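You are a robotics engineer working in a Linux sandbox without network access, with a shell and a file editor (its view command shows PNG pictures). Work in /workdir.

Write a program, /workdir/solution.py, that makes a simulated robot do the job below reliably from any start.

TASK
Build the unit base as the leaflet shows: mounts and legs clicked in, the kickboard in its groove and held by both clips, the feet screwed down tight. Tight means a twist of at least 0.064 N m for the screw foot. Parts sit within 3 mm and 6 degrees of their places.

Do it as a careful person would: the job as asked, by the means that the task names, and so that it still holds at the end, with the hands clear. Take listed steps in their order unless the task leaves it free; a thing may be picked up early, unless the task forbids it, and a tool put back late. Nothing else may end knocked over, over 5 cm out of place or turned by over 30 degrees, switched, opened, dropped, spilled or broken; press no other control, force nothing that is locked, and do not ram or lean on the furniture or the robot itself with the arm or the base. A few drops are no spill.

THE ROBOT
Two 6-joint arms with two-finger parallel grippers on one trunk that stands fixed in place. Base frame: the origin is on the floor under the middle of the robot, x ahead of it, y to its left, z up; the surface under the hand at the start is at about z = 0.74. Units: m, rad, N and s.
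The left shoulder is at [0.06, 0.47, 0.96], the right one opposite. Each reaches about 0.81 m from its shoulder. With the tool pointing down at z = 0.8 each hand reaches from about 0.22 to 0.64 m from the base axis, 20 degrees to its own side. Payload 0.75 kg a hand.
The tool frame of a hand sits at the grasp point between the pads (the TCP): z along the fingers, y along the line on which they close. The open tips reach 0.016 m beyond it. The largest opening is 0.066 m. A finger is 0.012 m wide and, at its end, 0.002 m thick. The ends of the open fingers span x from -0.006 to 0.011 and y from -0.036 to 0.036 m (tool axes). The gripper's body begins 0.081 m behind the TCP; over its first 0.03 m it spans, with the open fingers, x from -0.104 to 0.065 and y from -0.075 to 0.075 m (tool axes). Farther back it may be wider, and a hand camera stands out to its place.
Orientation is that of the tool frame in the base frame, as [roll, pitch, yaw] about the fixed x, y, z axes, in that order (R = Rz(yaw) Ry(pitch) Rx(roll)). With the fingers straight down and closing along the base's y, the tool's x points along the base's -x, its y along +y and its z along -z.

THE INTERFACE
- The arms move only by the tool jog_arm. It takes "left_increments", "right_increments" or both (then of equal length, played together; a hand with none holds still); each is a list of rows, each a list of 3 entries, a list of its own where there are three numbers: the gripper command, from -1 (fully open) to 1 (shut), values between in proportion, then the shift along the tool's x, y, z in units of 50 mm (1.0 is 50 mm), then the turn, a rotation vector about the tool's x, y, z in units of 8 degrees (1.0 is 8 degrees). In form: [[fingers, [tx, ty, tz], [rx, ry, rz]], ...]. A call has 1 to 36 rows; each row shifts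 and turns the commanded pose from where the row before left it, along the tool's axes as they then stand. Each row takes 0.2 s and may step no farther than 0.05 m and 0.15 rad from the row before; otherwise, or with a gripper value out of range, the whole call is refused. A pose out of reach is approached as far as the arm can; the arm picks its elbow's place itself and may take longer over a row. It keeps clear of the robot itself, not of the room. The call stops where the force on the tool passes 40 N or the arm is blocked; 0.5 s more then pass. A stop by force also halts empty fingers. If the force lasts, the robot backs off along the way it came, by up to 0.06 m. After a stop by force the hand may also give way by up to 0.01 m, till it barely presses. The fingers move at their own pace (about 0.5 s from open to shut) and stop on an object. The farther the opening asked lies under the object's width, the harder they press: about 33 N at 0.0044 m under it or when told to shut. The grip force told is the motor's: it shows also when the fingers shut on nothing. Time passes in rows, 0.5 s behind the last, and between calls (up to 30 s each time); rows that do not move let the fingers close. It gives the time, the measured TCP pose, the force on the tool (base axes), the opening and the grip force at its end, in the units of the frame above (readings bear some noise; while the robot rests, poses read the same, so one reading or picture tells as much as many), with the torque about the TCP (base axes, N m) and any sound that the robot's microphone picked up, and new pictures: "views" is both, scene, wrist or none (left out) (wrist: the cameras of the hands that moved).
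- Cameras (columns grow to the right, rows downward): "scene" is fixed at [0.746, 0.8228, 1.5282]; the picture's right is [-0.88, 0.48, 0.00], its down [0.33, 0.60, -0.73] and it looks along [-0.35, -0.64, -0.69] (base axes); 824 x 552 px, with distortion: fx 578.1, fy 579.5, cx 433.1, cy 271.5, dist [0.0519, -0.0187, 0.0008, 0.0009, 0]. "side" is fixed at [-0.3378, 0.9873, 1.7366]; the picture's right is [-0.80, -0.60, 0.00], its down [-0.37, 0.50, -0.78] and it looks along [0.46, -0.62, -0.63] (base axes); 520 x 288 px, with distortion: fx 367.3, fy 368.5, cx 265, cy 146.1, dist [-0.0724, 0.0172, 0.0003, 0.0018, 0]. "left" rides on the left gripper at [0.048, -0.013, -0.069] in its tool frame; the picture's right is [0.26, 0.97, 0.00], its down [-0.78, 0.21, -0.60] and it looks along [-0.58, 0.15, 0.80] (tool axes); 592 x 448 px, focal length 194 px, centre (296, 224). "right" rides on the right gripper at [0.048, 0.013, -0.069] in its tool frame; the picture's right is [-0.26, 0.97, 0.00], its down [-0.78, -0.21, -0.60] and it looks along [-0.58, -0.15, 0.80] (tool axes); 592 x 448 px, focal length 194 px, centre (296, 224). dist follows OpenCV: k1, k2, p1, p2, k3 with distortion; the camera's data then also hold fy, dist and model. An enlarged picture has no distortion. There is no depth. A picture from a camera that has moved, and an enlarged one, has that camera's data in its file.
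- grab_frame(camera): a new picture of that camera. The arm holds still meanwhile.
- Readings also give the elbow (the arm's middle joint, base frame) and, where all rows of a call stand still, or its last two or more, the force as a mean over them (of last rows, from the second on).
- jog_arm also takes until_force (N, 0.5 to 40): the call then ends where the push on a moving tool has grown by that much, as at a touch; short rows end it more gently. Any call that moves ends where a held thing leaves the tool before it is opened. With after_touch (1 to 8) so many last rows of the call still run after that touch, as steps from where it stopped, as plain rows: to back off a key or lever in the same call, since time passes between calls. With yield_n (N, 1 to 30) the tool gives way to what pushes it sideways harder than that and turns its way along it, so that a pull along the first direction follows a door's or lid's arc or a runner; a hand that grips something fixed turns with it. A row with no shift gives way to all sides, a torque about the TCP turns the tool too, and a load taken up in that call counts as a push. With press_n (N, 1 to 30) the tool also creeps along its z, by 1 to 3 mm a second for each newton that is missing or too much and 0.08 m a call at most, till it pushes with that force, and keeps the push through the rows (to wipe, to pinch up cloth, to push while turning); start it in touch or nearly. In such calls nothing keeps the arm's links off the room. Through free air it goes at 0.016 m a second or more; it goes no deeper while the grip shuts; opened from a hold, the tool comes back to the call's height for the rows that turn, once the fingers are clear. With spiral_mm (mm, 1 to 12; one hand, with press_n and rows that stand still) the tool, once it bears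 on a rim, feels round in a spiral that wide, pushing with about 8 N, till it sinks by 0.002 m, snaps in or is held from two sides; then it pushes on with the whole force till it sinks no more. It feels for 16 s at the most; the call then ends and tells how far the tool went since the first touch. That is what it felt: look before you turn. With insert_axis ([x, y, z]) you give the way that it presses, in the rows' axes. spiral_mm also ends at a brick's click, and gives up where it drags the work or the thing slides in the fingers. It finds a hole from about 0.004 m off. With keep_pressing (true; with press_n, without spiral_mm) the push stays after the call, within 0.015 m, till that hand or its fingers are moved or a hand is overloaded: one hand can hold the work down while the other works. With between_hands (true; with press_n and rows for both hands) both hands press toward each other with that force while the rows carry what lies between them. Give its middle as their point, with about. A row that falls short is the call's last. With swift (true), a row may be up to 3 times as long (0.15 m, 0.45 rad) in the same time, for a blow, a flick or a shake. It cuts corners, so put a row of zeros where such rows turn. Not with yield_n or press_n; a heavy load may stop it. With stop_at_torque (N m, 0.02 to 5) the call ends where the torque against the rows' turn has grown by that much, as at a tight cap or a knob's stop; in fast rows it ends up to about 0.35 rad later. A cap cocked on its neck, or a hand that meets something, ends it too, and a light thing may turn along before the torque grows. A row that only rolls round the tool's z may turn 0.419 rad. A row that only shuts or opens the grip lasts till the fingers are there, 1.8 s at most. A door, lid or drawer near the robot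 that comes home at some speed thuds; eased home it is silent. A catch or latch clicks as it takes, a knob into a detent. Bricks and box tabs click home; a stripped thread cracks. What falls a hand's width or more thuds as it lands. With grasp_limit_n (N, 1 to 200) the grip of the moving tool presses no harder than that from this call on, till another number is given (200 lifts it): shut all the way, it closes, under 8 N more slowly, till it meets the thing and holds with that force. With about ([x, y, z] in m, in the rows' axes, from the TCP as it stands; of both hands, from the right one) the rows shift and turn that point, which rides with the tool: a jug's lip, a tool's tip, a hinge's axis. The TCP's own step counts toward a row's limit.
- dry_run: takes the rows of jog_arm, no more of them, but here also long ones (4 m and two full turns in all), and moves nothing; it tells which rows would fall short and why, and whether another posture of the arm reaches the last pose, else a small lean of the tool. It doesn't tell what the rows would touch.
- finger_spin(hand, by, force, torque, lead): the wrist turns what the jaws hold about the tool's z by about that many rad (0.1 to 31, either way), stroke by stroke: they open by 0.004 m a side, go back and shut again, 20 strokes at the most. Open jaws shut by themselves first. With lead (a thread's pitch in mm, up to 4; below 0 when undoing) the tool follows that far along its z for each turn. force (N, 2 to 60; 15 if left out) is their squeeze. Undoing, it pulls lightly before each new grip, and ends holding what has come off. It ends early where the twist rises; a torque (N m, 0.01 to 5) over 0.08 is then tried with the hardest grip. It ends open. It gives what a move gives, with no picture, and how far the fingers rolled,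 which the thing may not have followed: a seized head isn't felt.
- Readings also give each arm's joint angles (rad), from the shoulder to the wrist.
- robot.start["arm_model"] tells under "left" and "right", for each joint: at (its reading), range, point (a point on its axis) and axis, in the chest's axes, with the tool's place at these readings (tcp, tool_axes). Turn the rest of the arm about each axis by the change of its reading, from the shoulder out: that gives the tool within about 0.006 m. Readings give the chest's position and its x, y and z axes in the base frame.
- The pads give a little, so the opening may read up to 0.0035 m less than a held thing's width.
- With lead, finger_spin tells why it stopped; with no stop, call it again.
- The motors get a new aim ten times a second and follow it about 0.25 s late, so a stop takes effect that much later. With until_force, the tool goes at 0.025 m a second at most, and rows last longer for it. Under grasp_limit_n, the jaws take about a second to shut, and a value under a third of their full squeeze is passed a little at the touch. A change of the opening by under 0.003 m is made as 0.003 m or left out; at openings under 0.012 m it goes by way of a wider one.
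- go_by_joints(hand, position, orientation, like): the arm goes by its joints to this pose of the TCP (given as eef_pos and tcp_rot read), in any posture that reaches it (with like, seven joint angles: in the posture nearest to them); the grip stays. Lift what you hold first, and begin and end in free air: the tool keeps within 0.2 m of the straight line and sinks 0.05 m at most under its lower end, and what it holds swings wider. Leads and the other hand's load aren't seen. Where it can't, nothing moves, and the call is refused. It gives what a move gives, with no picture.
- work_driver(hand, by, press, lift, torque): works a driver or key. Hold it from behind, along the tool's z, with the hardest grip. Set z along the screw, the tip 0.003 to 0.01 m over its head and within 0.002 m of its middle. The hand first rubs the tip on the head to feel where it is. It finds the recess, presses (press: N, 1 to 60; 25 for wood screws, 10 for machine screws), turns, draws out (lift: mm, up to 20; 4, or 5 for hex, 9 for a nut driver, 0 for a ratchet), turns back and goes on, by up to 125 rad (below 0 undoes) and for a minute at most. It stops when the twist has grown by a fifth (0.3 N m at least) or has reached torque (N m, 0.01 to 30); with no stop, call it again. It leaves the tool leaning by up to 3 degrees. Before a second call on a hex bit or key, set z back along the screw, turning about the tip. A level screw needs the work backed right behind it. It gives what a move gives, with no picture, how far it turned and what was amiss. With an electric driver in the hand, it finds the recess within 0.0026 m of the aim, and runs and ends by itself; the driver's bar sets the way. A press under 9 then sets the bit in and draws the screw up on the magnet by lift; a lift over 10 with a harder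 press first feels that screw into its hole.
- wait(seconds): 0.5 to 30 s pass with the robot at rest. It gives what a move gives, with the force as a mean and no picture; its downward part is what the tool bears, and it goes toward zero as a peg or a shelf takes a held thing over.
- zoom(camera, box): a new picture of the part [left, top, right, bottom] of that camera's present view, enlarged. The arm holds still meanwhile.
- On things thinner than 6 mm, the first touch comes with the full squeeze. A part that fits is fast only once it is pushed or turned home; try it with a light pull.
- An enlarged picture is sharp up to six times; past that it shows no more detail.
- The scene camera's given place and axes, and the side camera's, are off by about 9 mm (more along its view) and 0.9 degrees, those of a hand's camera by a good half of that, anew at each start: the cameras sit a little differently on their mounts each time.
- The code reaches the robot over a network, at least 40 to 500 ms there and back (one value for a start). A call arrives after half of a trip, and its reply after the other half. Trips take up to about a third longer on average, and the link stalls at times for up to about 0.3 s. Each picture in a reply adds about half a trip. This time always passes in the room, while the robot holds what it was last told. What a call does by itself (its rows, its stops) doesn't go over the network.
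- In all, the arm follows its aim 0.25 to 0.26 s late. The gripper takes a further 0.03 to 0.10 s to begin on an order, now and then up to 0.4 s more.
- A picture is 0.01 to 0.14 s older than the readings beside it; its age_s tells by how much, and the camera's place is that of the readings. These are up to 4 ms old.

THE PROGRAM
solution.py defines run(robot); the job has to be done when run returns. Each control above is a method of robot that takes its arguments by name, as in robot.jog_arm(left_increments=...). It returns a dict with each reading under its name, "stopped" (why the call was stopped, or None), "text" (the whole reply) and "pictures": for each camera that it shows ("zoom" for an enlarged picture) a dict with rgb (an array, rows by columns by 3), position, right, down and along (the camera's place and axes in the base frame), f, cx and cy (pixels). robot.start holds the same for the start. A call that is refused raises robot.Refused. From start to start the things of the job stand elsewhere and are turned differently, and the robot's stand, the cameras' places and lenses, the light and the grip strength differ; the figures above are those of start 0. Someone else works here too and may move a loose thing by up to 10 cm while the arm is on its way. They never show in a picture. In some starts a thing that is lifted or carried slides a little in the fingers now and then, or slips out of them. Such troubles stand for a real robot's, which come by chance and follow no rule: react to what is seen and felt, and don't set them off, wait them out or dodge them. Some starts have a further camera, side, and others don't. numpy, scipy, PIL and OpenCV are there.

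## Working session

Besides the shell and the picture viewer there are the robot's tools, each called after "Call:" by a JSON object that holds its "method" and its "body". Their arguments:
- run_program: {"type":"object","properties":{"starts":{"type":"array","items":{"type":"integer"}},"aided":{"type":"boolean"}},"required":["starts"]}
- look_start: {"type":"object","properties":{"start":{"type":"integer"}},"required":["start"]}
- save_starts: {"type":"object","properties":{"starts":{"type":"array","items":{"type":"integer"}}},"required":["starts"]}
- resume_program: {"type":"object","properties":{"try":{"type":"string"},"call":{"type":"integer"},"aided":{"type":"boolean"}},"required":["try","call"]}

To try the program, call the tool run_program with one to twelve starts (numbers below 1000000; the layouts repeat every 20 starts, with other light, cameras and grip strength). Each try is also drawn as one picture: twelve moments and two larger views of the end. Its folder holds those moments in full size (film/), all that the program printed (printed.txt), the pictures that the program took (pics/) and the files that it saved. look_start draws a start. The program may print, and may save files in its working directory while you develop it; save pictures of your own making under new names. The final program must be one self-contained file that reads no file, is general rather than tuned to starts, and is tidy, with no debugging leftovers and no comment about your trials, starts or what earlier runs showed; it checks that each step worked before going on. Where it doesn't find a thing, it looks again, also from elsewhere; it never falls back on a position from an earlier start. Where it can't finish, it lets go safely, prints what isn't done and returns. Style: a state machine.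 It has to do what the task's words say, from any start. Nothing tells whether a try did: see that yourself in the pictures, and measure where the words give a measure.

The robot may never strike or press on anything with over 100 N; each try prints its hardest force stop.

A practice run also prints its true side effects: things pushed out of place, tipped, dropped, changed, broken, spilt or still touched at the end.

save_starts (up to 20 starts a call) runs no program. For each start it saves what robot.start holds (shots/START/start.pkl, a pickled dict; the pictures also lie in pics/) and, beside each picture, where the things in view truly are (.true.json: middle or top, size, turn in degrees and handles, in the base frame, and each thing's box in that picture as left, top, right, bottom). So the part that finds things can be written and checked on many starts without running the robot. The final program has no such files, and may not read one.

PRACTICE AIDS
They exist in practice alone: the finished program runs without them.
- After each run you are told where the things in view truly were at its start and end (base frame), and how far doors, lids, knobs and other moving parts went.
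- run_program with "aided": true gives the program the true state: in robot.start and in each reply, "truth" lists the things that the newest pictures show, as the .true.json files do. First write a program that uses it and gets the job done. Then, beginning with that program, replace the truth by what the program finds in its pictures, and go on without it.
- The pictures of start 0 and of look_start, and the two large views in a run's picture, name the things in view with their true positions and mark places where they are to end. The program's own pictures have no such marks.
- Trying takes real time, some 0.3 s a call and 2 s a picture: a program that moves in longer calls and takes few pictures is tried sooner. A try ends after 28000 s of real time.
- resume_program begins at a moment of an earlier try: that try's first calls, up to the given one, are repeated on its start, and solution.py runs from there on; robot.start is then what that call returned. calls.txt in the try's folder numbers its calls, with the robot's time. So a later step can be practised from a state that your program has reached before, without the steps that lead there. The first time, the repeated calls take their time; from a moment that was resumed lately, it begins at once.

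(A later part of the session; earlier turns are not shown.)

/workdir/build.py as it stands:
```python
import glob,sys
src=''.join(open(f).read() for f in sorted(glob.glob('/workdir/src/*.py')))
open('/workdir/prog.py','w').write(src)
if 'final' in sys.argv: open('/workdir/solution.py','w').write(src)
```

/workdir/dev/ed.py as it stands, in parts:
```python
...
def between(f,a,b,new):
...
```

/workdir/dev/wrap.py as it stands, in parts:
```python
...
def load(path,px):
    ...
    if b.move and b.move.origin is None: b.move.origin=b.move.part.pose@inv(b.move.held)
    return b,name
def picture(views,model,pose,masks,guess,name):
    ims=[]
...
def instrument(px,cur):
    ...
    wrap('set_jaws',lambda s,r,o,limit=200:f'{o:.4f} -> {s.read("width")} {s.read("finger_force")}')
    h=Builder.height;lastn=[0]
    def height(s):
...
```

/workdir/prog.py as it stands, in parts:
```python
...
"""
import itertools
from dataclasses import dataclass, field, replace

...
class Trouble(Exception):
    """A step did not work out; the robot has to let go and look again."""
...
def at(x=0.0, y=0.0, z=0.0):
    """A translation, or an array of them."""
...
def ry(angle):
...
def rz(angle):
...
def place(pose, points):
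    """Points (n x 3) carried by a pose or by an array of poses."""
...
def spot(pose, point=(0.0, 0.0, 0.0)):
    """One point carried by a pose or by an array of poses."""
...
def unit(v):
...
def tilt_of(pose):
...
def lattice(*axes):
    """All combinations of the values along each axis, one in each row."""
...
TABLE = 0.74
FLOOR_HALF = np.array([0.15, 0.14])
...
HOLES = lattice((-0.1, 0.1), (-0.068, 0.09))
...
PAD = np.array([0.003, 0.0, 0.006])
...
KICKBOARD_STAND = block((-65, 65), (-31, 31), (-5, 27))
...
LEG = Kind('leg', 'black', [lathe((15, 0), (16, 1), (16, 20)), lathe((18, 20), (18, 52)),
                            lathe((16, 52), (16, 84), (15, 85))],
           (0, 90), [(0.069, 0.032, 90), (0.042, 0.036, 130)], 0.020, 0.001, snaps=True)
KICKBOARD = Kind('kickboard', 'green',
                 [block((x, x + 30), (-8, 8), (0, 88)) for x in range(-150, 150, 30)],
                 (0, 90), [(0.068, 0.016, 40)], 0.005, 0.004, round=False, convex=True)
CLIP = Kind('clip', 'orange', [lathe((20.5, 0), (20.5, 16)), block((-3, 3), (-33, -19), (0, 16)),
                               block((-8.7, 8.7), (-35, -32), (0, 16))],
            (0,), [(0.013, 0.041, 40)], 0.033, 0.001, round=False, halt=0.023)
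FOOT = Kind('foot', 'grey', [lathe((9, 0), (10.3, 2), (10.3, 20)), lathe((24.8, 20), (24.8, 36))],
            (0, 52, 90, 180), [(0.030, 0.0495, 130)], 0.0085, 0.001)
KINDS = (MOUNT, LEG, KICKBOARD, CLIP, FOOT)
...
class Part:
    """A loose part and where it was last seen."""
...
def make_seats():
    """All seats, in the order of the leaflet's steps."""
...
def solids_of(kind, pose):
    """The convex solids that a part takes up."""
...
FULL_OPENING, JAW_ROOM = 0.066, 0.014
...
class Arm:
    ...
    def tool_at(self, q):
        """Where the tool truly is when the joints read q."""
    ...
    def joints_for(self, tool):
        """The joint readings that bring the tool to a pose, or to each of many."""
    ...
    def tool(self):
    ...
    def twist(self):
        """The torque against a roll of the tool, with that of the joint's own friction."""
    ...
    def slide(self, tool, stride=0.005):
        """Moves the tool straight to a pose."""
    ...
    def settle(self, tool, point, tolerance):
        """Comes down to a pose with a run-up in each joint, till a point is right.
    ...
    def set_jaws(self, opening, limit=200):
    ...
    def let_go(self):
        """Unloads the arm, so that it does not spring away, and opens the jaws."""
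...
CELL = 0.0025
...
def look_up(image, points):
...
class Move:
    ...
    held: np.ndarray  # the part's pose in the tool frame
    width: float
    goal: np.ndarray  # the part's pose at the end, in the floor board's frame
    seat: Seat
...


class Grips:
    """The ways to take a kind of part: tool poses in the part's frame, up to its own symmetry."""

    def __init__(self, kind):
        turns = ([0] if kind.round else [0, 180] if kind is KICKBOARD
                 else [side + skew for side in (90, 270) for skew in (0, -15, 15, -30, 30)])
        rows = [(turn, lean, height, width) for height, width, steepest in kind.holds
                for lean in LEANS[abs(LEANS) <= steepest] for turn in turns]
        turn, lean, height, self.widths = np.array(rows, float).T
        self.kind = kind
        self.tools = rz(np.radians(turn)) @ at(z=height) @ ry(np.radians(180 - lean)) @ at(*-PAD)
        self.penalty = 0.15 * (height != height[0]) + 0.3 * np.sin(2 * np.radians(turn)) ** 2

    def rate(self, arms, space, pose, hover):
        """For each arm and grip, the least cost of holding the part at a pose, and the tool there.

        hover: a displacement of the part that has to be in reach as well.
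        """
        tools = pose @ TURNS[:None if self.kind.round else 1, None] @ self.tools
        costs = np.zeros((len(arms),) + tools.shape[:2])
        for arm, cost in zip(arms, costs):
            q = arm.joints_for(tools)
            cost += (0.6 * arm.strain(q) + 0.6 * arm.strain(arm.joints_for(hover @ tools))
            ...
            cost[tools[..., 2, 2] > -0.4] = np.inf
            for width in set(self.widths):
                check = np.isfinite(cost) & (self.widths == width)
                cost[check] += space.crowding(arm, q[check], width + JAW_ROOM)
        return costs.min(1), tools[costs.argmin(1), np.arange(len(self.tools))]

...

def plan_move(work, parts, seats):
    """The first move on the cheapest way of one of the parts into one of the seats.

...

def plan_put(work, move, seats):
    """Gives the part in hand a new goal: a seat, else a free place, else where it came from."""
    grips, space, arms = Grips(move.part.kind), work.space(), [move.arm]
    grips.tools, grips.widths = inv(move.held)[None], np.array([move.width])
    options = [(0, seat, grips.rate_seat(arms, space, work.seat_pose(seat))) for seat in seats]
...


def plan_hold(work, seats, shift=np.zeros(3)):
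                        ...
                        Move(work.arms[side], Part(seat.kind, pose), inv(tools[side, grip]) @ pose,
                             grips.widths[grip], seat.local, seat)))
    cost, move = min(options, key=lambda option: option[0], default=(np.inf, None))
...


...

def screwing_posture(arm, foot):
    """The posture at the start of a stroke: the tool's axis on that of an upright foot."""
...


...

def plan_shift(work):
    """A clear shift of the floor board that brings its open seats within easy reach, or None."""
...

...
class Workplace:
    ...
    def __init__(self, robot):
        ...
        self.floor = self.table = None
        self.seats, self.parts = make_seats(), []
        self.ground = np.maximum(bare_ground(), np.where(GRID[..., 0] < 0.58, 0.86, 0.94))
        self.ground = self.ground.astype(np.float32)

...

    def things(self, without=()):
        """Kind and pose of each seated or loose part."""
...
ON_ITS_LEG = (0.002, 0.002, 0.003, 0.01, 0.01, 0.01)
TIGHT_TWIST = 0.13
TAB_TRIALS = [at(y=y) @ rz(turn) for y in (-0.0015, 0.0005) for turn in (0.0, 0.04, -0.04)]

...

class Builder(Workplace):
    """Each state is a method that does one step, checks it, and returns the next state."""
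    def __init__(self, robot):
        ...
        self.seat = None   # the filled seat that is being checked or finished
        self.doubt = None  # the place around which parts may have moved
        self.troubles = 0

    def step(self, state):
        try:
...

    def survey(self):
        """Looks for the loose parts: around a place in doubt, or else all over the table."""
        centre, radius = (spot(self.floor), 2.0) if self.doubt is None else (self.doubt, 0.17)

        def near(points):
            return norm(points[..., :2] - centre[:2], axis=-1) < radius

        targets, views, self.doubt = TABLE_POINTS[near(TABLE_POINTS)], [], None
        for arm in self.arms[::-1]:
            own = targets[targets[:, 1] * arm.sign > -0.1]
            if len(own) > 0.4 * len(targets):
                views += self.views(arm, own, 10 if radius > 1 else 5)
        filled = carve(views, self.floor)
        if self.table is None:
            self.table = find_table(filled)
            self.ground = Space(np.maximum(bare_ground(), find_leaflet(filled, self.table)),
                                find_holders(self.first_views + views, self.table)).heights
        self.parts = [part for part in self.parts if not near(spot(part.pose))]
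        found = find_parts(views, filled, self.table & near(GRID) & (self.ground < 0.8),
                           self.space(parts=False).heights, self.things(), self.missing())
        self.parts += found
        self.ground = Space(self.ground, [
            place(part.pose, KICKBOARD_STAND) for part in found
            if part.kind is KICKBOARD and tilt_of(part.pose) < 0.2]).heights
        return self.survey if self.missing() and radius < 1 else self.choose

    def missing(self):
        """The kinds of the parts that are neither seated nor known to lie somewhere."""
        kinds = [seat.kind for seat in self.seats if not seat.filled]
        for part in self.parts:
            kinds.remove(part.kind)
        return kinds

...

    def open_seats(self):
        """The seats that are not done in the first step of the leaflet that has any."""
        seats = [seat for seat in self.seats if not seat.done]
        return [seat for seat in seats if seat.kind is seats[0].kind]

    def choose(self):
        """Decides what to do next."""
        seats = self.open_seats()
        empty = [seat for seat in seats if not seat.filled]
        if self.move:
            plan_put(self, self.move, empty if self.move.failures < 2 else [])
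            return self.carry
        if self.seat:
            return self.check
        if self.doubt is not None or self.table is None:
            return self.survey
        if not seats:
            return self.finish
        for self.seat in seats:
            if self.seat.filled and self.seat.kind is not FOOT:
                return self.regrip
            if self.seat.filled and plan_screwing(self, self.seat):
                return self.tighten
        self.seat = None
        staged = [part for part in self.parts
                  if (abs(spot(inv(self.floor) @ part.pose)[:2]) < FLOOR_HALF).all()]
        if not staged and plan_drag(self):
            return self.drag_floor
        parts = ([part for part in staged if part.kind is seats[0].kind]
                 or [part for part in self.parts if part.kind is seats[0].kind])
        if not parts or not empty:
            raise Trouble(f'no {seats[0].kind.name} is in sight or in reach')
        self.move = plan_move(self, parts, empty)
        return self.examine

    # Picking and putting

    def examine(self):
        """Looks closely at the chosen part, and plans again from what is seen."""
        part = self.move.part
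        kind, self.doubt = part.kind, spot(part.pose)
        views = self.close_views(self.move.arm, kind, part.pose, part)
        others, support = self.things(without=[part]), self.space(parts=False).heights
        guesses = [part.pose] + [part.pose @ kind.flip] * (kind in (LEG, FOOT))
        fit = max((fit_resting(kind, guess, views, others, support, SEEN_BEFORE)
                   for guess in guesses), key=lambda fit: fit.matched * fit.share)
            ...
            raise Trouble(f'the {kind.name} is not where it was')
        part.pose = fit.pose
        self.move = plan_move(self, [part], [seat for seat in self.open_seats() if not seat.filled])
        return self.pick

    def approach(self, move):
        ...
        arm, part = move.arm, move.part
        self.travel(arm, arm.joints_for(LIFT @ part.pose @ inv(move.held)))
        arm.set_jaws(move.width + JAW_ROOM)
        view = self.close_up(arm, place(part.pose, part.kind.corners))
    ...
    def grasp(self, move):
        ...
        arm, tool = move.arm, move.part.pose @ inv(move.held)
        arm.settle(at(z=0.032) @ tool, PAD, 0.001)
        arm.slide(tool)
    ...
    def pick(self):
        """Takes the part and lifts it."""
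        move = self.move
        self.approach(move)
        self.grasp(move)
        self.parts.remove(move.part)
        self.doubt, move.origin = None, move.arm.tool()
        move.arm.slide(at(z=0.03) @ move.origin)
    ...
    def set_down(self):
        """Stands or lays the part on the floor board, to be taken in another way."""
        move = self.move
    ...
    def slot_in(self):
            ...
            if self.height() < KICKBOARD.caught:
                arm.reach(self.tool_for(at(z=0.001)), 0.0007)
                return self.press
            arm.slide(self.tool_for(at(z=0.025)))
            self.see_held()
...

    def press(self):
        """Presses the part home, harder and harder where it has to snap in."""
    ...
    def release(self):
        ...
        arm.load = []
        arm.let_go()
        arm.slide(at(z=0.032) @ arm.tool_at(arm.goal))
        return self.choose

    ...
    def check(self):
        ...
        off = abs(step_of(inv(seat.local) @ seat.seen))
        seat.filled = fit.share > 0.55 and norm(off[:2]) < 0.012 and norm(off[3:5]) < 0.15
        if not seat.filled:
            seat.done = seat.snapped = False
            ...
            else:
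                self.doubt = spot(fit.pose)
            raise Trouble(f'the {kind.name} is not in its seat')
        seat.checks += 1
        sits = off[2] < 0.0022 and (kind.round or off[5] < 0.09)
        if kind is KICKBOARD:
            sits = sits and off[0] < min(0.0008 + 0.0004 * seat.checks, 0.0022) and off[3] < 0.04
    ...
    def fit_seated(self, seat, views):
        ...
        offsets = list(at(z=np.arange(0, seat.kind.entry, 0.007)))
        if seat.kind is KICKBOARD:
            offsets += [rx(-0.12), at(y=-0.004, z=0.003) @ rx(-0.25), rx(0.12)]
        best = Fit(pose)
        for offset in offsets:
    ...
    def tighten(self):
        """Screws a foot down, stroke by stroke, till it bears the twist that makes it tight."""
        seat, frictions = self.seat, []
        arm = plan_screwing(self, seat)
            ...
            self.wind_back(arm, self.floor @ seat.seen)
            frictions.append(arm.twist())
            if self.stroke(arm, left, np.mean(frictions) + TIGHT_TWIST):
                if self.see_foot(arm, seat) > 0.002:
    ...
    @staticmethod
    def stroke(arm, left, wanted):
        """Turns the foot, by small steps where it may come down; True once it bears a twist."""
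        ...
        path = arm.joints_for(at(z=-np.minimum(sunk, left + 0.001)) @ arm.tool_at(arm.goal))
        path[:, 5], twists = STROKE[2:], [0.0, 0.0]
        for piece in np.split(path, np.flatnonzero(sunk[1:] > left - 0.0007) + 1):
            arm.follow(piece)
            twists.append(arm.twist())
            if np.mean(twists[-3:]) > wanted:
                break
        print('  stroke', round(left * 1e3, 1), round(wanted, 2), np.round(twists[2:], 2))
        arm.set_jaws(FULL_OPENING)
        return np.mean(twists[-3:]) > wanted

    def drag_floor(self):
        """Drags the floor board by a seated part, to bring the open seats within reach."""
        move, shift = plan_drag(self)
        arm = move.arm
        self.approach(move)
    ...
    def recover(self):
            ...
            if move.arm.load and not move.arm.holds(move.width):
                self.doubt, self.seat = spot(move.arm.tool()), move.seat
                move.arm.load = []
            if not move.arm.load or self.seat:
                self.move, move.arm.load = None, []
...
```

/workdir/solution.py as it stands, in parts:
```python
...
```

View /workdir/v/a.png

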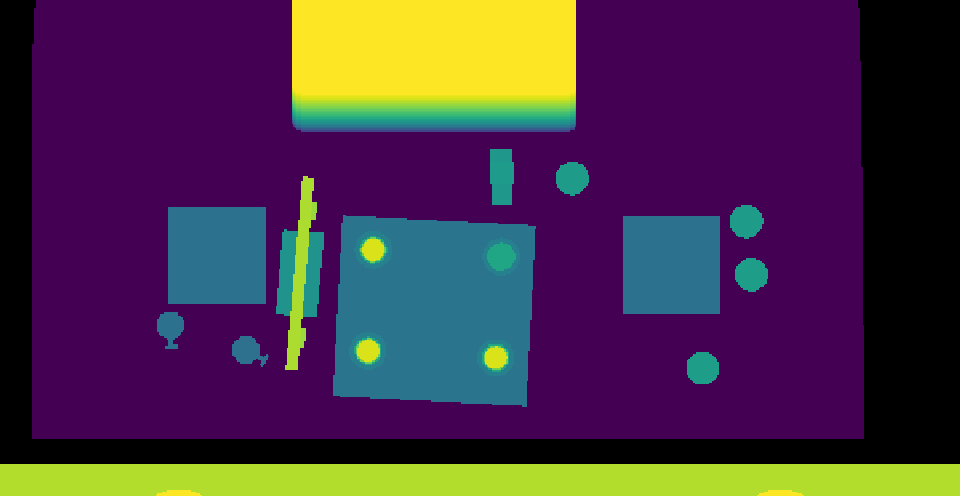

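```bash
cd /workdir; export OMP_NUM_THREADS=1; cp -r src old/src_033; cat > /tmp/e1.py <<'E'
import sys; sys.path.insert(0,'/workdir')
from dev.ed import *
sub('a','import itertools\n','import copy\nimport itertools\n')
# ---- planning
sub('g','''    width: float
    goal:''','''    width: float      # of the part between the jaws
    opening: float    # of the jaws as they come around it
    goal:''')
between('g','class Grips:','    def rate(self','''class Grips:
    """The ways to take a kind of part: tool poses in the part's frame, up to its own symmetry.

    nipping: a leg may also be nipped by one end with the very fingertips, which reach farther.
    """

    def __init__(self, kind, nipping=False):
        turns = ([0] if kind.round else [0, 180] if kind is KICKBOARD
                 else [side + skew for side in (90, 270) for skew in (0, -15, 15, -30, 30)])
        rows = [(turn, lean, height, width, 0) for height, width, steepest in kind.holds
                for lean in LEANS[abs(LEANS) <= steepest] for turn in turns]
        if nipping and kind is LEG:
            rows += lattice((0, 2.5, 5, 7.5), (-100, -90, -80, 80, 90, 100), (0.01, 0.075),
                            [0.032], [1]).tolist()
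        turn, lean, height, self.widths, nip = np.array(rows, float).T
        self.kind, self.openings = kind, self.widths + np.where(nip, 0.005, JAW_ROOM)
        self.tools = (rz(np.radians(turn)) @ at(z=height) @ ry(np.radians(180 - lean))
                      @ at(*-PAD) @ at(z=-0.006 * nip))
        self.penalty = (0.15 * (height != height[0]) + 0.3 * np.sin(2 * np.radians(turn)) ** 2
                        + 5 * nip)

''')
sub('g','''            for width in set(self.widths):
                check = np.isfinite(cost) & (self.widths == width)
                cost[check] += space.crowding(arm, q[check], width + JAW_ROOM)''','''            for opening in set(self.openings):
                check = np.isfinite(cost) & (self.openings == opening)
                cost[check] += space.crowding(arm, q[check], opening)''')
between('g','def plan_move(','def plan_put(','''def rate_taking(work, grips, part):
    """For each arm and grip, the cost of picking a part up, and the tool's pose for it."""
    costs, tools = grips.rate_resting(work.arms, work.space(without=[part]), part.pose)
    return costs + grips.penalty + 0.4 * part.failures * work.random.random(costs.shape), tools


def cheapest_move(work, grips, takes, puts):
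    """The best move from some (part, costs, tools) to some (seat, costs, tools), or None."""
    totals = np.array([[take[1] + put[1] for put in puts] for take in takes])
    if not np.isfinite(totals).any():
        return None
    which, end, side, grip = np.unravel_index(totals.argmin(), totals.shape)
    (part, _, take_tools), (seat, _, put_tools) = takes[which], puts[end]
    held = inv(take_tools[side, grip]) @ part.pose
    return Move(work.arms[side], part, held, grips.widths[grip], grips.openings[grip],
                inv(work.floor) @ put_tools[side, grip] @ held, seat)


def plan_move(work, parts, seats):
    """The first move on the cheapest way of one of the parts into one of the seats, or None.

    A part goes first if it would be hard to get at once these seats are filled.
    """
    grips, arms = Grips(parts[0].kind, work.nipping), work.arms
    space = work.space(without=parts if len(parts) == 1 else ())
    takes = [(part, *rate_taking(work, grips, part)) for part in parts]
    puts = [(seat, *grips.rate_seat(arms, space, work.seat_pose(seat))) for seat in seats]
    onward = np.min([costs for _, costs, _ in puts], 0)
    hardest = max((costs + onward).min() for _, costs, _ in takes)
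    places = stations(work, grips.kind, space) if hardest > 1.2 else []
    if places:
        rests, tools = zip(*(grips.rate_resting(arms, space, pose) for pose in places))
        rests = np.array(rests) + 0.5 * grips.penalty
        for _ in range(3):
            costs = rests + 1.0 + (rests + onward).min((1, 2), keepdims=True)
            onward = np.minimum(onward, costs.min(0))
        puts += zip(itertools.repeat(None), costs, tools)
    later = Space(work.space(without=parts).heights,
                  [solid for seat in seats for solid in solids_of(seat.kind, work.seat_pose(seat))])
    takes = [(part, costs - min(grips.rate_resting(arms, later, part.pose)[0].min(), 8), tools)
             for part, costs, tools in takes]
    return cheapest_move(work, grips, takes, puts)


def plan_aside(work, part):
    """A move that puts a part out of the way, somewhere else on the table; or None."""
    grips, space = Grips(part.kind), work.space(without=[part])
    puts = [(None, *grips.rate_resting(work.arms, space, pose))
            for pose in stations(work, part.kind, space)
            if norm(spot(pose) - spot(part.pose)) > 0.15 and not work.is_on_floor(pose)]
    puts = [(seat, costs + costs.min(), tools) for seat, costs, tools in puts]
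    return cheapest_move(work, grips, [(part, *rate_taking(work, grips, part))], puts)


''')
sub('g','grips.tools, grips.widths = inv(move.held)[None], np.array([move.width])','grips.tools, grips.openings = inv(move.held)[None], np.array([move.opening])')
sub('g','''                             grips.widths[grip], seat.local, seat)))''','''                             grips.widths[grip], grips.openings[grip], seat.local, seat)))''')
between('g','def plan_shift(',None,'''def clear_shifts(work, stride):
    """The shifts over which the floor board stays on the table and touches nothing."""
    shifts = stride * lattice(np.arange(-0.18 // stride, 0.061 / stride),
                              np.arange(-0.14 // stride, 0.141 / stride), [0])
    loose = Space(work.ground, [solid for part in work.parts
                                for solid in solids_of(part.kind, part.pose)])
    cells = CELL * (np.stack(np.indices((181, 181)), -1) - 90)
    stamp = np.float32((abs(cells @ work.floor[:2, :2]) < FLOOR_HALF + 0.008).all(-1))
    overlap = cv2.filter2D(np.float32(loose.heights > TABLE + 0.002), -1, stamp)
    swept = look_up(overlap, spot(work.floor) + shifts[:, None] * np.linspace(0, 1, 30)[:, None])
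    holes = place(work.floor, np.pad(HOLES, ((0, 0), (0, 1)))) + shifts[:, None]
    borne = look_up(ndimage.binary_erosion(work.table, iterations=5), holes).all(1)
    only_feet = work.open_seats()[0].kind is FOOT
    return shifts[borne & (np.diff(swept, axis=1) < 0.5).all(1)
                  & (work.floor[0, 3] + shifts[:, 0] > (0.325 if only_feet else 0.345))]


def plan_shift(work):
    """A clear shift of the floor board that brings its open seats within easy reach, or None."""
    shifts = np.vstack([np.zeros(3), clear_shifts(work, 0.005)])
    points = np.array([spot(work.seat_pose(seat), (0, -0.02 * (seat.kind is KICKBOARD), 0))
                       for seat in work.seats if not seat.done and seat.kind in (KICKBOARD, FOOT)])
    reach = np.array([norm((points + shifts[:, None] - arm.shoulder)[..., :2], axis=2)
                      for arm in work.arms]).min(0)
    easy_reach, worth = (0.555, 0.004) if work.open_seats()[0].kind is FOOT else (0.6, 0.02)
    beyond = norm(np.maximum(reach - easy_reach, 0), axis=1)
    best = (beyond + 0.03 * norm(shifts, axis=1)).argmin()
    return shifts[best] if beyond[0] > max(0.015, beyond[best] + worth) else None


def plan_drag(work, shift):
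    """A hold on a bare mount or leg and the first stretch of a shift of the board, or None."""
    if shift is None:
        return None
    tops = {tuple(seat.local[:2, 3]): seat for seat in work.seats if seat.filled}
    shift = shift / np.ceil(norm(shift) / 0.07)
    move = plan_hold(work, [seat for seat in tops.values() if seat.done and seat.kind.snaps], shift)
    return move and (move, shift)


def clearances(work, parts):
    """The changes after which one of some parts could be picked up, the most useful first.

    Each is a shift of the floor board and None, or None and a loose part that has to go.
    """
    grips, options = Grips(parts[0].kind, work.nipping), []
    changes = [(shift, None) for shift in clear_shifts(work, 0.02) if shift.any()]
    changes += [(None, other) for other in work.parts if other not in parts
                and min(norm(spot(other.pose) - spot(part.pose)) for part in parts) < 0.25]
    for shift, other in changes:
        trial = copy.copy(work)
        trial.parts = [part for part in work.parts if part is not other]
        trial.floor = work.floor if other else at(*shift) @ work.floor
        cost = min(rate_taking(trial, grips, part)[0].min() for part in parts)
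        options.append((cost + (0.8 if other else 5 * norm(shift)), shift, other))
    return [option[1:] for option in sorted(options, key=lambda option: option[0])
            if np.isfinite(option[0])]
''')
sub('g','def screwing_posture(','''def drawn_back(tool, distance):
    """A tool pose raised as steeply as a part between the open jaws allows."""
    return at(*distance * unit(Z - tool[2, 1] * tool[:3, 1])) @ tool


def screwing_posture(''')
# ---- workplace
sub('h','''        self.seats, self.parts = make_seats(), []
''','''        self.seats, self.parts = make_seats(), []
        self.nipping = False  # whether there is no other way left to get at a part
''')
sub('h','''    def things(self''','''    def open_seats(self):
        """The seats that are not done in the first step of the leaflet that has any."""
        seats = [seat for seat in self.seats if not seat.done]
        return [seat for seat in seats if seat.kind is seats[0].kind]

    def empty_seats(self, kind):
        return [seat for seat in self.open_seats() if seat.kind is kind and not seat.filled]

    def is_on_floor(self, pose):
        return (abs(spot(inv(self.floor) @ pose)[:2]) < FLOOR_HALF).all()

    def things(self''')
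# ---- builder
sub('k','''        self.doubt = None  # the place around which parts may have moved
''','''        self.doubt = None  # the place around which parts may have moved
        self.drag = None   # the hold and the shift with which the floor board is to be dragged
        self.hindered = False  # whether things were moved to get at the next part
''')
between('k','    def survey(self):','    def missing(self)','''    def survey(self):
        """Looks anew at the parts around a place in doubt, or else all over for missing ones."""
        centre, radius = (spot(self.floor), 2.0) if self.doubt is None else (self.doubt, 0.17)

        def near(points):
            return norm(points[..., :2] - centre[:2], axis=-1) < radius

        targets, views, self.doubt = TABLE_POINTS[near(TABLE_POINTS)], [], None
        for arm in self.arms[::-1]:
            own = targets[targets[:, 1] * arm.sign > -0.1]
            if len(own) > 0.4 * len(targets):
                views += self.views(arm, own, 10 if radius > 1 else 5)
        filled = carve(views, self.floor)
        if self.table is None:
            self.table = find_table(filled)
            self.ground = Space(np.maximum(bare_ground(), find_leaflet(filled, self.table)),
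                                find_holders(self.first_views + views, self.table)).heights
        if radius < 1:
            self.parts = [part for part in self.parts if not near(spot(part.pose))]
        found = find_parts(views, filled, self.table & near(GRID) & (self.ground < 0.8),
                           self.space(parts=False).heights, self.things(), self.missing())
        self.parts += found
        self.ground = Space(self.ground, [
            place(part.pose, KICKBOARD_STAND) for part in found
            if part.kind is KICKBOARD and tilt_of(part.pose) < 0.2]).heights
        if self.missing() and (found or radius < 1):
            return self.survey
        if self.missing():
            raise Trouble(f'a {self.missing()[0].name} is not to be seen')
        return self.choose

''')
between('k','    def open_seats(self):','    # Picking and putting','''    def choose(self):
        """Decides what to do next."""
        seats = self.open_seats()
        if self.move:
            kind = self.move.part.kind
            plan_put(self, self.move, self.empty_seats(kind) if self.move.failures < 2 else [])
            return self.carry
        if self.seat:
            return self.check
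        if self.doubt is not None or self.table is None:
            return self.survey
        if not seats:
            return self.finish
        for self.seat in seats:
            if self.seat.filled and self.seat.kind is not FOOT:
                return self.regrip
            if self.seat.filled and plan_screwing(self, self.seat):
                return self.tighten
        self.seat, kind = None, seats[0].kind
        staged = [part for part in self.parts if self.is_on_floor(part.pose)]
        self.drag = not staged and not self.hindered and plan_drag(self, plan_shift(self))
        if self.drag:
            return self.drag_floor
        if not self.empty_seats(kind):
            raise Trouble('a foot is out of reach')
        for parts in (staged, self.parts):
            parts = [part for part in parts if part.kind is kind]
            self.move = parts and plan_move(self, parts, self.empty_seats(kind))
            if self.move:
                return self.examine
        return self.make_room if parts else self.survey

    def make_room(self):
        """Finds out what keeps the hands from the next part: the floor board or a loose part."""
        self.hindered, kind = True, self.open_seats()[0].kind
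        parts = [part for part in self.parts if part.kind is kind]
        for shift, other in clearances(self, parts)[:12]:
            self.drag, self.move = plan_drag(self, shift), other and plan_aside(self, other)
            if self.drag or self.move:
                return self.drag_floor if self.drag else self.examine
        self.nipping = not self.nipping
        if not self.nipping:
            self.doubt = spot(parts[0].pose)
            raise Trouble(f'there is no way to take a {kind.name} to its seat')
        return self.choose

''')
sub('k','''        part.pose = fit.pose
        self.move = plan_move(self, [part], [seat for seat in self.open_seats() if not seat.filled])
        return self.pick
''','''        part.pose, self.doubt, seats = fit.pose, None, self.empty_seats(kind)
        self.move = plan_move(self, [part], seats) if seats else plan_aside(self, part)
        if not self.move:
            raise Trouble(f'the {kind.name} is out of reach')
        return self.pick
''')
sub('k','''        move = self.move
        self.approach(move)
        self.grasp(move)
        self.parts.remove''','''        move = self.move
        self.doubt = spot(move.part.pose)
        self.approach(move)
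        self.grasp(move)
        self.parts.remove''')
sub('k','arm.joints_for(LIFT @ part.pose @ inv(move.held))','arm.joints_for(drawn_back(part.pose @ inv(move.held), 0.045))')
sub('k','arm.set_jaws(move.width + JAW_ROOM)','arm.set_jaws(move.opening)')
sub('k','arm.settle(at(z=0.032) @ tool, PAD, 0.001)','arm.settle(drawn_back(tool, 0.032), PAD, 0.07 * (move.opening - move.width))')
sub('k','''        arm.let_go()
        arm.slide(at(z=0.032) @ arm.tool_at(arm.goal))
        return self.choose''','''        arm.let_go()
        arm.slide(drawn_back(arm.tool_at(arm.goal), 0.032))
        return self.choose''')
sub('k','"""Stands or lays the part on the floor board, to be taken in another way."""','"""Stands or lays the part at a free place."""')
sub('k','''                arm.reach(self.tool_for(at(z=0.001)), 0.0007)
                return self.press
''','''                return self.true_up
''')
sub('k','''    def press(self):''','''    def true_up(self):
        """Shifts the kickboard along the groove, till its rails are in line with the legs."""
        move, lead = self.move, 0.0
        for _ in range(7):
            move.arm.slide(self.tool_for(at(x=lead, z=-0.0025)))
            off = spot(inv(self.floor @ move.goal) @ move.arm.tool() @ move.held)[0]
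            if abs(off) < 0.0005:
                break
            lead = np.clip(lead - 0.8 * off, -0.012, 0.012)
        move.seat.filled, self.seat = True, move.seat
        return self.release

    def press(self):''')
sub('k','''        if seat.kind is KICKBOARD:
            move.arm.reach(self.tool_for(at(z=0.001)), 0.0007, 4)
        return self.hook_in if seat.kind is CLIP else self.press''','''        return {KICKBOARD: self.true_up, CLIP: self.hook_in}.get(seat.kind, self.press)''')
sub('k','''        seat.filled = fit.share > 0.55 and norm(off[:2]) < 0.012 and norm(off[3:5]) < 0.15
''','''        seat.filled = (fit.share > (0.8 if kind is KICKBOARD else 0.55)
                       and norm(off[:2]) < 0.012 and norm(off[3:5]) < 0.15)
''')
sub('k','''            else:
                self.doubt = spot(fit.pose)
''','''            elif self.doubt is None:
                self.doubt = spot(fit.pose)
''')
sub('k','''        seat.checks += 1
''','''        seat.checks += 1
        self.hindered = self.nipping = False
''')
sub('k','move, shift = plan_drag(self)\n','move, shift = self.drag\n')
sub('k','''                self.doubt, self.seat = spot(move.arm.tool()), move.seat
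                move.arm.load = []
''','''                self.doubt, move.arm.load = spot(move.arm.tool()), []
                if move.seat and norm((self.doubt - spot(self.seat_pose(move.seat)))[:2]) < 0.03:
                    self.seat = move.seat
''')
# tightness
sub('k','TIGHT_TWIST = 0.13\n','')
sub('k','''class Builder(Workplace):''','''def bears_twist(twists):
    """Whether the last twists have risen well over the earlier ones, which were friction alone."""
    friction = np.median(twists[:-5] or twists[:1])
    return twists[-1] > friction + 0.22 or np.mean(twists[-5:]) > friction + 0.125


class Builder(Workplace):''')
sub('k','seat, frictions = self.seat, []','seat, twists = self.seat, []')
sub('k','''            frictions.append(arm.twist())
            if self.stroke(arm, left, np.mean(frictions) + TIGHT_TWIST):''','''            twists.append(arm.twist())
            if self.stroke(arm, left, twists):''')
sub('k','def stroke(arm, left, wanted):','def stroke(arm, left, twists):')
sub('k','path[:, 5], twists = STROKE[2:], [0.0, 0.0]','path[:, 5] = STROKE[2:]')
sub('k','''            if np.mean(twists[-3:]) > wanted:
                break
        print('  stroke', round(left * 1e3, 1), round(wanted, 2), np.round(twists[2:], 2))
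        arm.set_jaws(FULL_OPENING)
        return np.mean(twists[-3:]) > wanted''','''            if bears_twist(twists):
                break
        arm.set_jaws(FULL_OPENING)
        return bears_twist(twists)''')
sub('w',"    h=Builder.height;lastn=[0]","""    sk=Builder.stroke
    def stroke(arm,left,twists):
        n=len(twists);r=sk(arm,left,twists);log('   stroke',round(left*1e3,1),r,round(np.median(twists),2),np.round(twists[max(n,len(twists)-8):],2));return r
    Builder.stroke=staticmethod(stroke)
    h=Builder.height;lastn=[0]""")
sub('w',"    return b,name\n","""    for k,v in dict(nipping=False,hindered=False,drag=None).items(): b.__dict__.setdefault(k,v)
    if b.move: b.move.__dict__.setdefault('opening',b.move.width+JAW_ROOM)
    return b,name
""")
E
python3 /tmp/e1.py && python3 build.py && cat > dev/plan.py <<'E'
import sys; sys.path.insert(0,'/workdir')
from dev.st import *
import os
def simulate(b,name):
    out=[];t0=time.time()
    lean=lambda T:np.degrees(np.arccos(np.clip(-T[2,2],-1,1)))+.5
    state=b.choose
    for it in range(70):
        try: state=state()
        except Trouble as t: out.append('STUCK '+str(t));break
        n=state.__name__
        if n=='finish':break
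        if n=='make_room': out.append('ROOM'+'n'*b.nipping)
        elif n=='drag_floor': sh=b.drag[1];b.floor=at(*sh)@b.floor;out.append('SHIFT(%d,%d)'%tuple(sh[:2]*1e3));state=b.choose
        elif n=='tighten': b.seat.done=True;out[-1]+='r%d'%(1e3*min(norm((spot(b.seat_pose(b.seat))-a.shoulder)[:2]) for a in b.arms));b.seat=None;state=b.choose
        elif n=='examine':
            p=b.move.part;kind=p.kind;seats=b.empty_seats(kind);m=plan_move(b,[p],seats) if seats else plan_aside(b,p);b.move=None
            T=m.part.pose@inv(m.held);sw=abs(np.degrees(np.arcsin(T[2,1])))
            out.append('%s%s%d%s/%d%s'%(kind.name[0].upper(),m.arm.side[0],lean(T),'s%d'%sw if sw>12 else '',lean(b.floor@m.goal@inv(m.held)),'' if m.seat else '>'+'%d'%(np.degrees(tilt_of(m.goal))+.5)+'t'*bool(place(m.goal,kind.corners)[:,2].min()<-.01))+'N'*bool(m.opening-m.width<0.01))
            if m.seat: m.seat.filled=True;m.seat.done=kind is not FOOT;b.parts.remove(m.part);b.hindered=b.nipping=False
            else: m.part.pose=b.floor@m.goal
            state=b.choose
        elif n!='choose': out.append(n);break
    print(name,'%.0fs'%(time.time()-t0),' '.join(out),flush=True)
if __name__=='__main__':
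  for s in sys.argv[1:]:
    if ':' in s: b=state(s.split(':')[0],int(s.split(':')[1]));b.move=b.seat=b.doubt=None
    else:
        s=int(s);d=pickle.load(open(f'dev/w{s}.pkl','rb'));b=Builder(start(s%20));b.__dict__.update(d);K={k.name:k for k in KINDS}
        b.parts=[Part(K[n],p) for n,p in d['parts']]
    simulate(b,s)
E
(python3 dev/plan.py 033_start137:718 0 101 102 106 109 110 > /tmp/p1 2>&1 & python3 dev/plan.py 111 112 113 114 118 119 > /tmp/p2 2>&1; wait); cat /tmp/p1 /tmp/p2
```

```text
033_start137:718 11s ROOM SHIFT(-60,0) Lr41/50>0t Lr10/10 Kl0/0 Cl0/0 Cl0/0 SHIFT(-20,-15) Fr0/0r473 Fr0/0r552 Fr30/30r375 Fr30/30>0 Fl10/10r487
0 21s Ml0/0 SHIFT(-25,20) Ml0/0 Ml0/0 Ml10/10 Lr0/0 Lr30/60>0 Ll0/0 Lr0/0>90t Lr30/60>0 Ll0/0 Lr20s19/0>90t Ll30/60>0 Ll10/10 Kl0/0 Cl0/0 Cl0/0 SHIFT(-20,-35) SHIFT(-20,-35) Fr0/0r468 Fr0/0r554 Fr30/30r373 Fr30/30>0 Fl10/10r477
101 17s Ml0/0 Ml0/0 Ml0/0 Ml30/30 Lr0/0 Lr10/10 Lr20s20/0>90t Lr30/60>0 Ll0/0 Lr20/20>90t Lr30/60>0 Ll0/0 Kl0/0 Cl0/0 Cl0/0 SHIFT(-35,-30) Fr0/0r463 Fr0/0r554 Fr30/30r408 Fr40/40r517
102 20s Ml0/0 SHIFT(-30,15) Ml0/0>0t Mr0/0 Ml0/0>0t Mr20/20 Ml40/40 Lr0/0 SHIFT(-65,0) Lr0/0 Lr31/60>0 Ll0/0 Lr0/0>90t Lr40/50>0 Ll10/10 Kl0/0 Cl0/0 Cl0/0>0 Cr10/10 SHIFT(-65,-5) Fr0/0r396 Fr0/0r509 Fr10/10r469 Fr30/30r554
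106 21s Ml0/0 Ml0/0 Ml10/10 Ml0/0>0 Mr10/10 Lr20s20/0>90 Lr40/50>0t Lr0/0 Lr10/10 Lr31/60>0 Ll0/0 Lr10/0>90t Lr30/60>0 Ll0/0 Kl0/0 Cl0/0 Cl20/20 SHIFT(-20,-10) Fr0/0r451 Fr0/0r553 Fr20/20r442 Fr40/40r549
109 18s Ml0/0 SHIFT(-50,0) SHIFT(-50,0) Ml0/0 Ml0/0 Ml30/30 Lr20/20 Lr30/60>0 Ll0/0 Lr30/60>0 Ll0/0 Lr0/0>90t Lr30/60>0t Lr10/10 Kl0/0 Cl0/0 Cl0/0 SHIFT(-35,-30) Fr0/0r455 Fr0/0r552 Fr20/20r405 Fr40/40r504
110 19s Ml0/0 SHIFT(-40,20) SHIFT(-40,20) Ml0/0 Ml0/0 Ml20/20 Lr10/10 Lr40/50>0 Ll0/0 Ll40/50>0 Ll0/0 Lr40/40>90t Lr30/60>0 Ll10/10 Kl20/20 Cl0/0 Cl10/10 SHIFT(-22,-42) SHIFT(-20,-45) Fr0/0r486 Fr0/0r554 Fr30/30r386 Fr20/20>0 Fl10/10r512
111 37s Ml0/0 SHIFT(-45,10) SHIFT(-45,10) Ml0/0 Ml10/10 Ml40/40 Lr31/60>0t Lr0/0 Lr30/60>0 Ll0/0 Lr20/20>90t Ll40/50>0 Ll0/0 ROOM ROOMn Fr30/30>0t Lr43s42/10>90tN Ll40/50>0 Ll10/10 Kl0/0 Cl0/0 Cl0/0 SHIFT(-10,-35) SHIFT(-10,-30) SHIFT(0,-35) Fr20/20r452 Fr0/0r553 Fr20/20r410 Fr40/40r508
112 25s Ml0/0 SHIFT(-40,15) Ml0/0 Ml0/0 Ml30/30 Lr32/60>0 Ll0/0 Lr40/50>0t Lr10/10 Lr18/15>90t Ll40/50>0 Ll0/0 Lr10/0>90t Ll40/50>0 Ll10/10 Kl0/0 Cl0/0 Cl0/0 SHIFT(-22,-50) SHIFT(-30,-45) Fr0/0r460 Fr0/0r553 Fr30/30r383 Fr2/50r481
113 18s Ml0/0 SHIFT(-20,10) Ml10/10 Ml10/10 Ml0/0>0 Mr10/10 Lr0/0 Lr10/10 Lr32/60>0 Ll0/0 Lr20s19/0>90t Lr30/60>0 Ll10/10 Kl0/0 Cl0/0 Cl10/10>0t Cl10/10 SHIFT(-65,0) Fr0/0r449 Fr10/10r553 Fr20/20r419 Fr0/0>0 Fl0/0r549
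114 26s Ml0/0 SHIFT(-20,20) Ml0/0 Ml20/20 Ml30/30 Lr10/10 Lr15/18>90t SHIFT(-45,-2) SHIFT(-50,-5) Lr0/0>90t Lr30/60>0 Ll0/0 Lr20s19/0>90t Lr30/60>0 Ll0/0 Lr20/20>90t Lr30/60>0 Ll10/10 Kl0/0 Cl0/0 Cl0/0 SHIFT(-15,-45) SHIFT(-15,-45) Fr10/10r451 Fr0/0r553 Fr20/20r398 Fr0/0>0 Fl0/0r488
118 19s Ml0/0 SHIFT(-45,15) Ml10/10 Ml30/30 Ml10/10>0 Mr10/10 Lr0/0 Lr10/10 Lr30/60>0 Ll10/10 Lr20/20>90t Lr40/50>0 Ll20/20 Kl0/0 Cl0/0 Cl10/10>0 Cr0/0 SHIFT(-40,0) SHIFT(-40,0) Fr0/0r408 Fr0/0r522 Fr10/10r467 Fr30/30r553
119 18s Ml0/0 SHIFT(-40,-20) SHIFT(-40,-20) Ml0/0 Ml0/0 Ml30/30 Lr0/0 Lr10/10 Lr31/60>0 Ll0/0 Lr20/20>90t Lr30/60>0 Ll0/0 Kl0/0 Cl0/0 Cl0/0 SHIFT(-30,-30) Fr0/0r474 Fr0/0r554 Fr30/30r408 Fr2/50r529
```

```bash
cd /workdir
cat dev/cfg.json solution.py
```

```text
{"until":"b.troubles>7 or px.n>2600"}
import sys; sys.path.insert(0,'/workdir')
from dev.wrap import run
```

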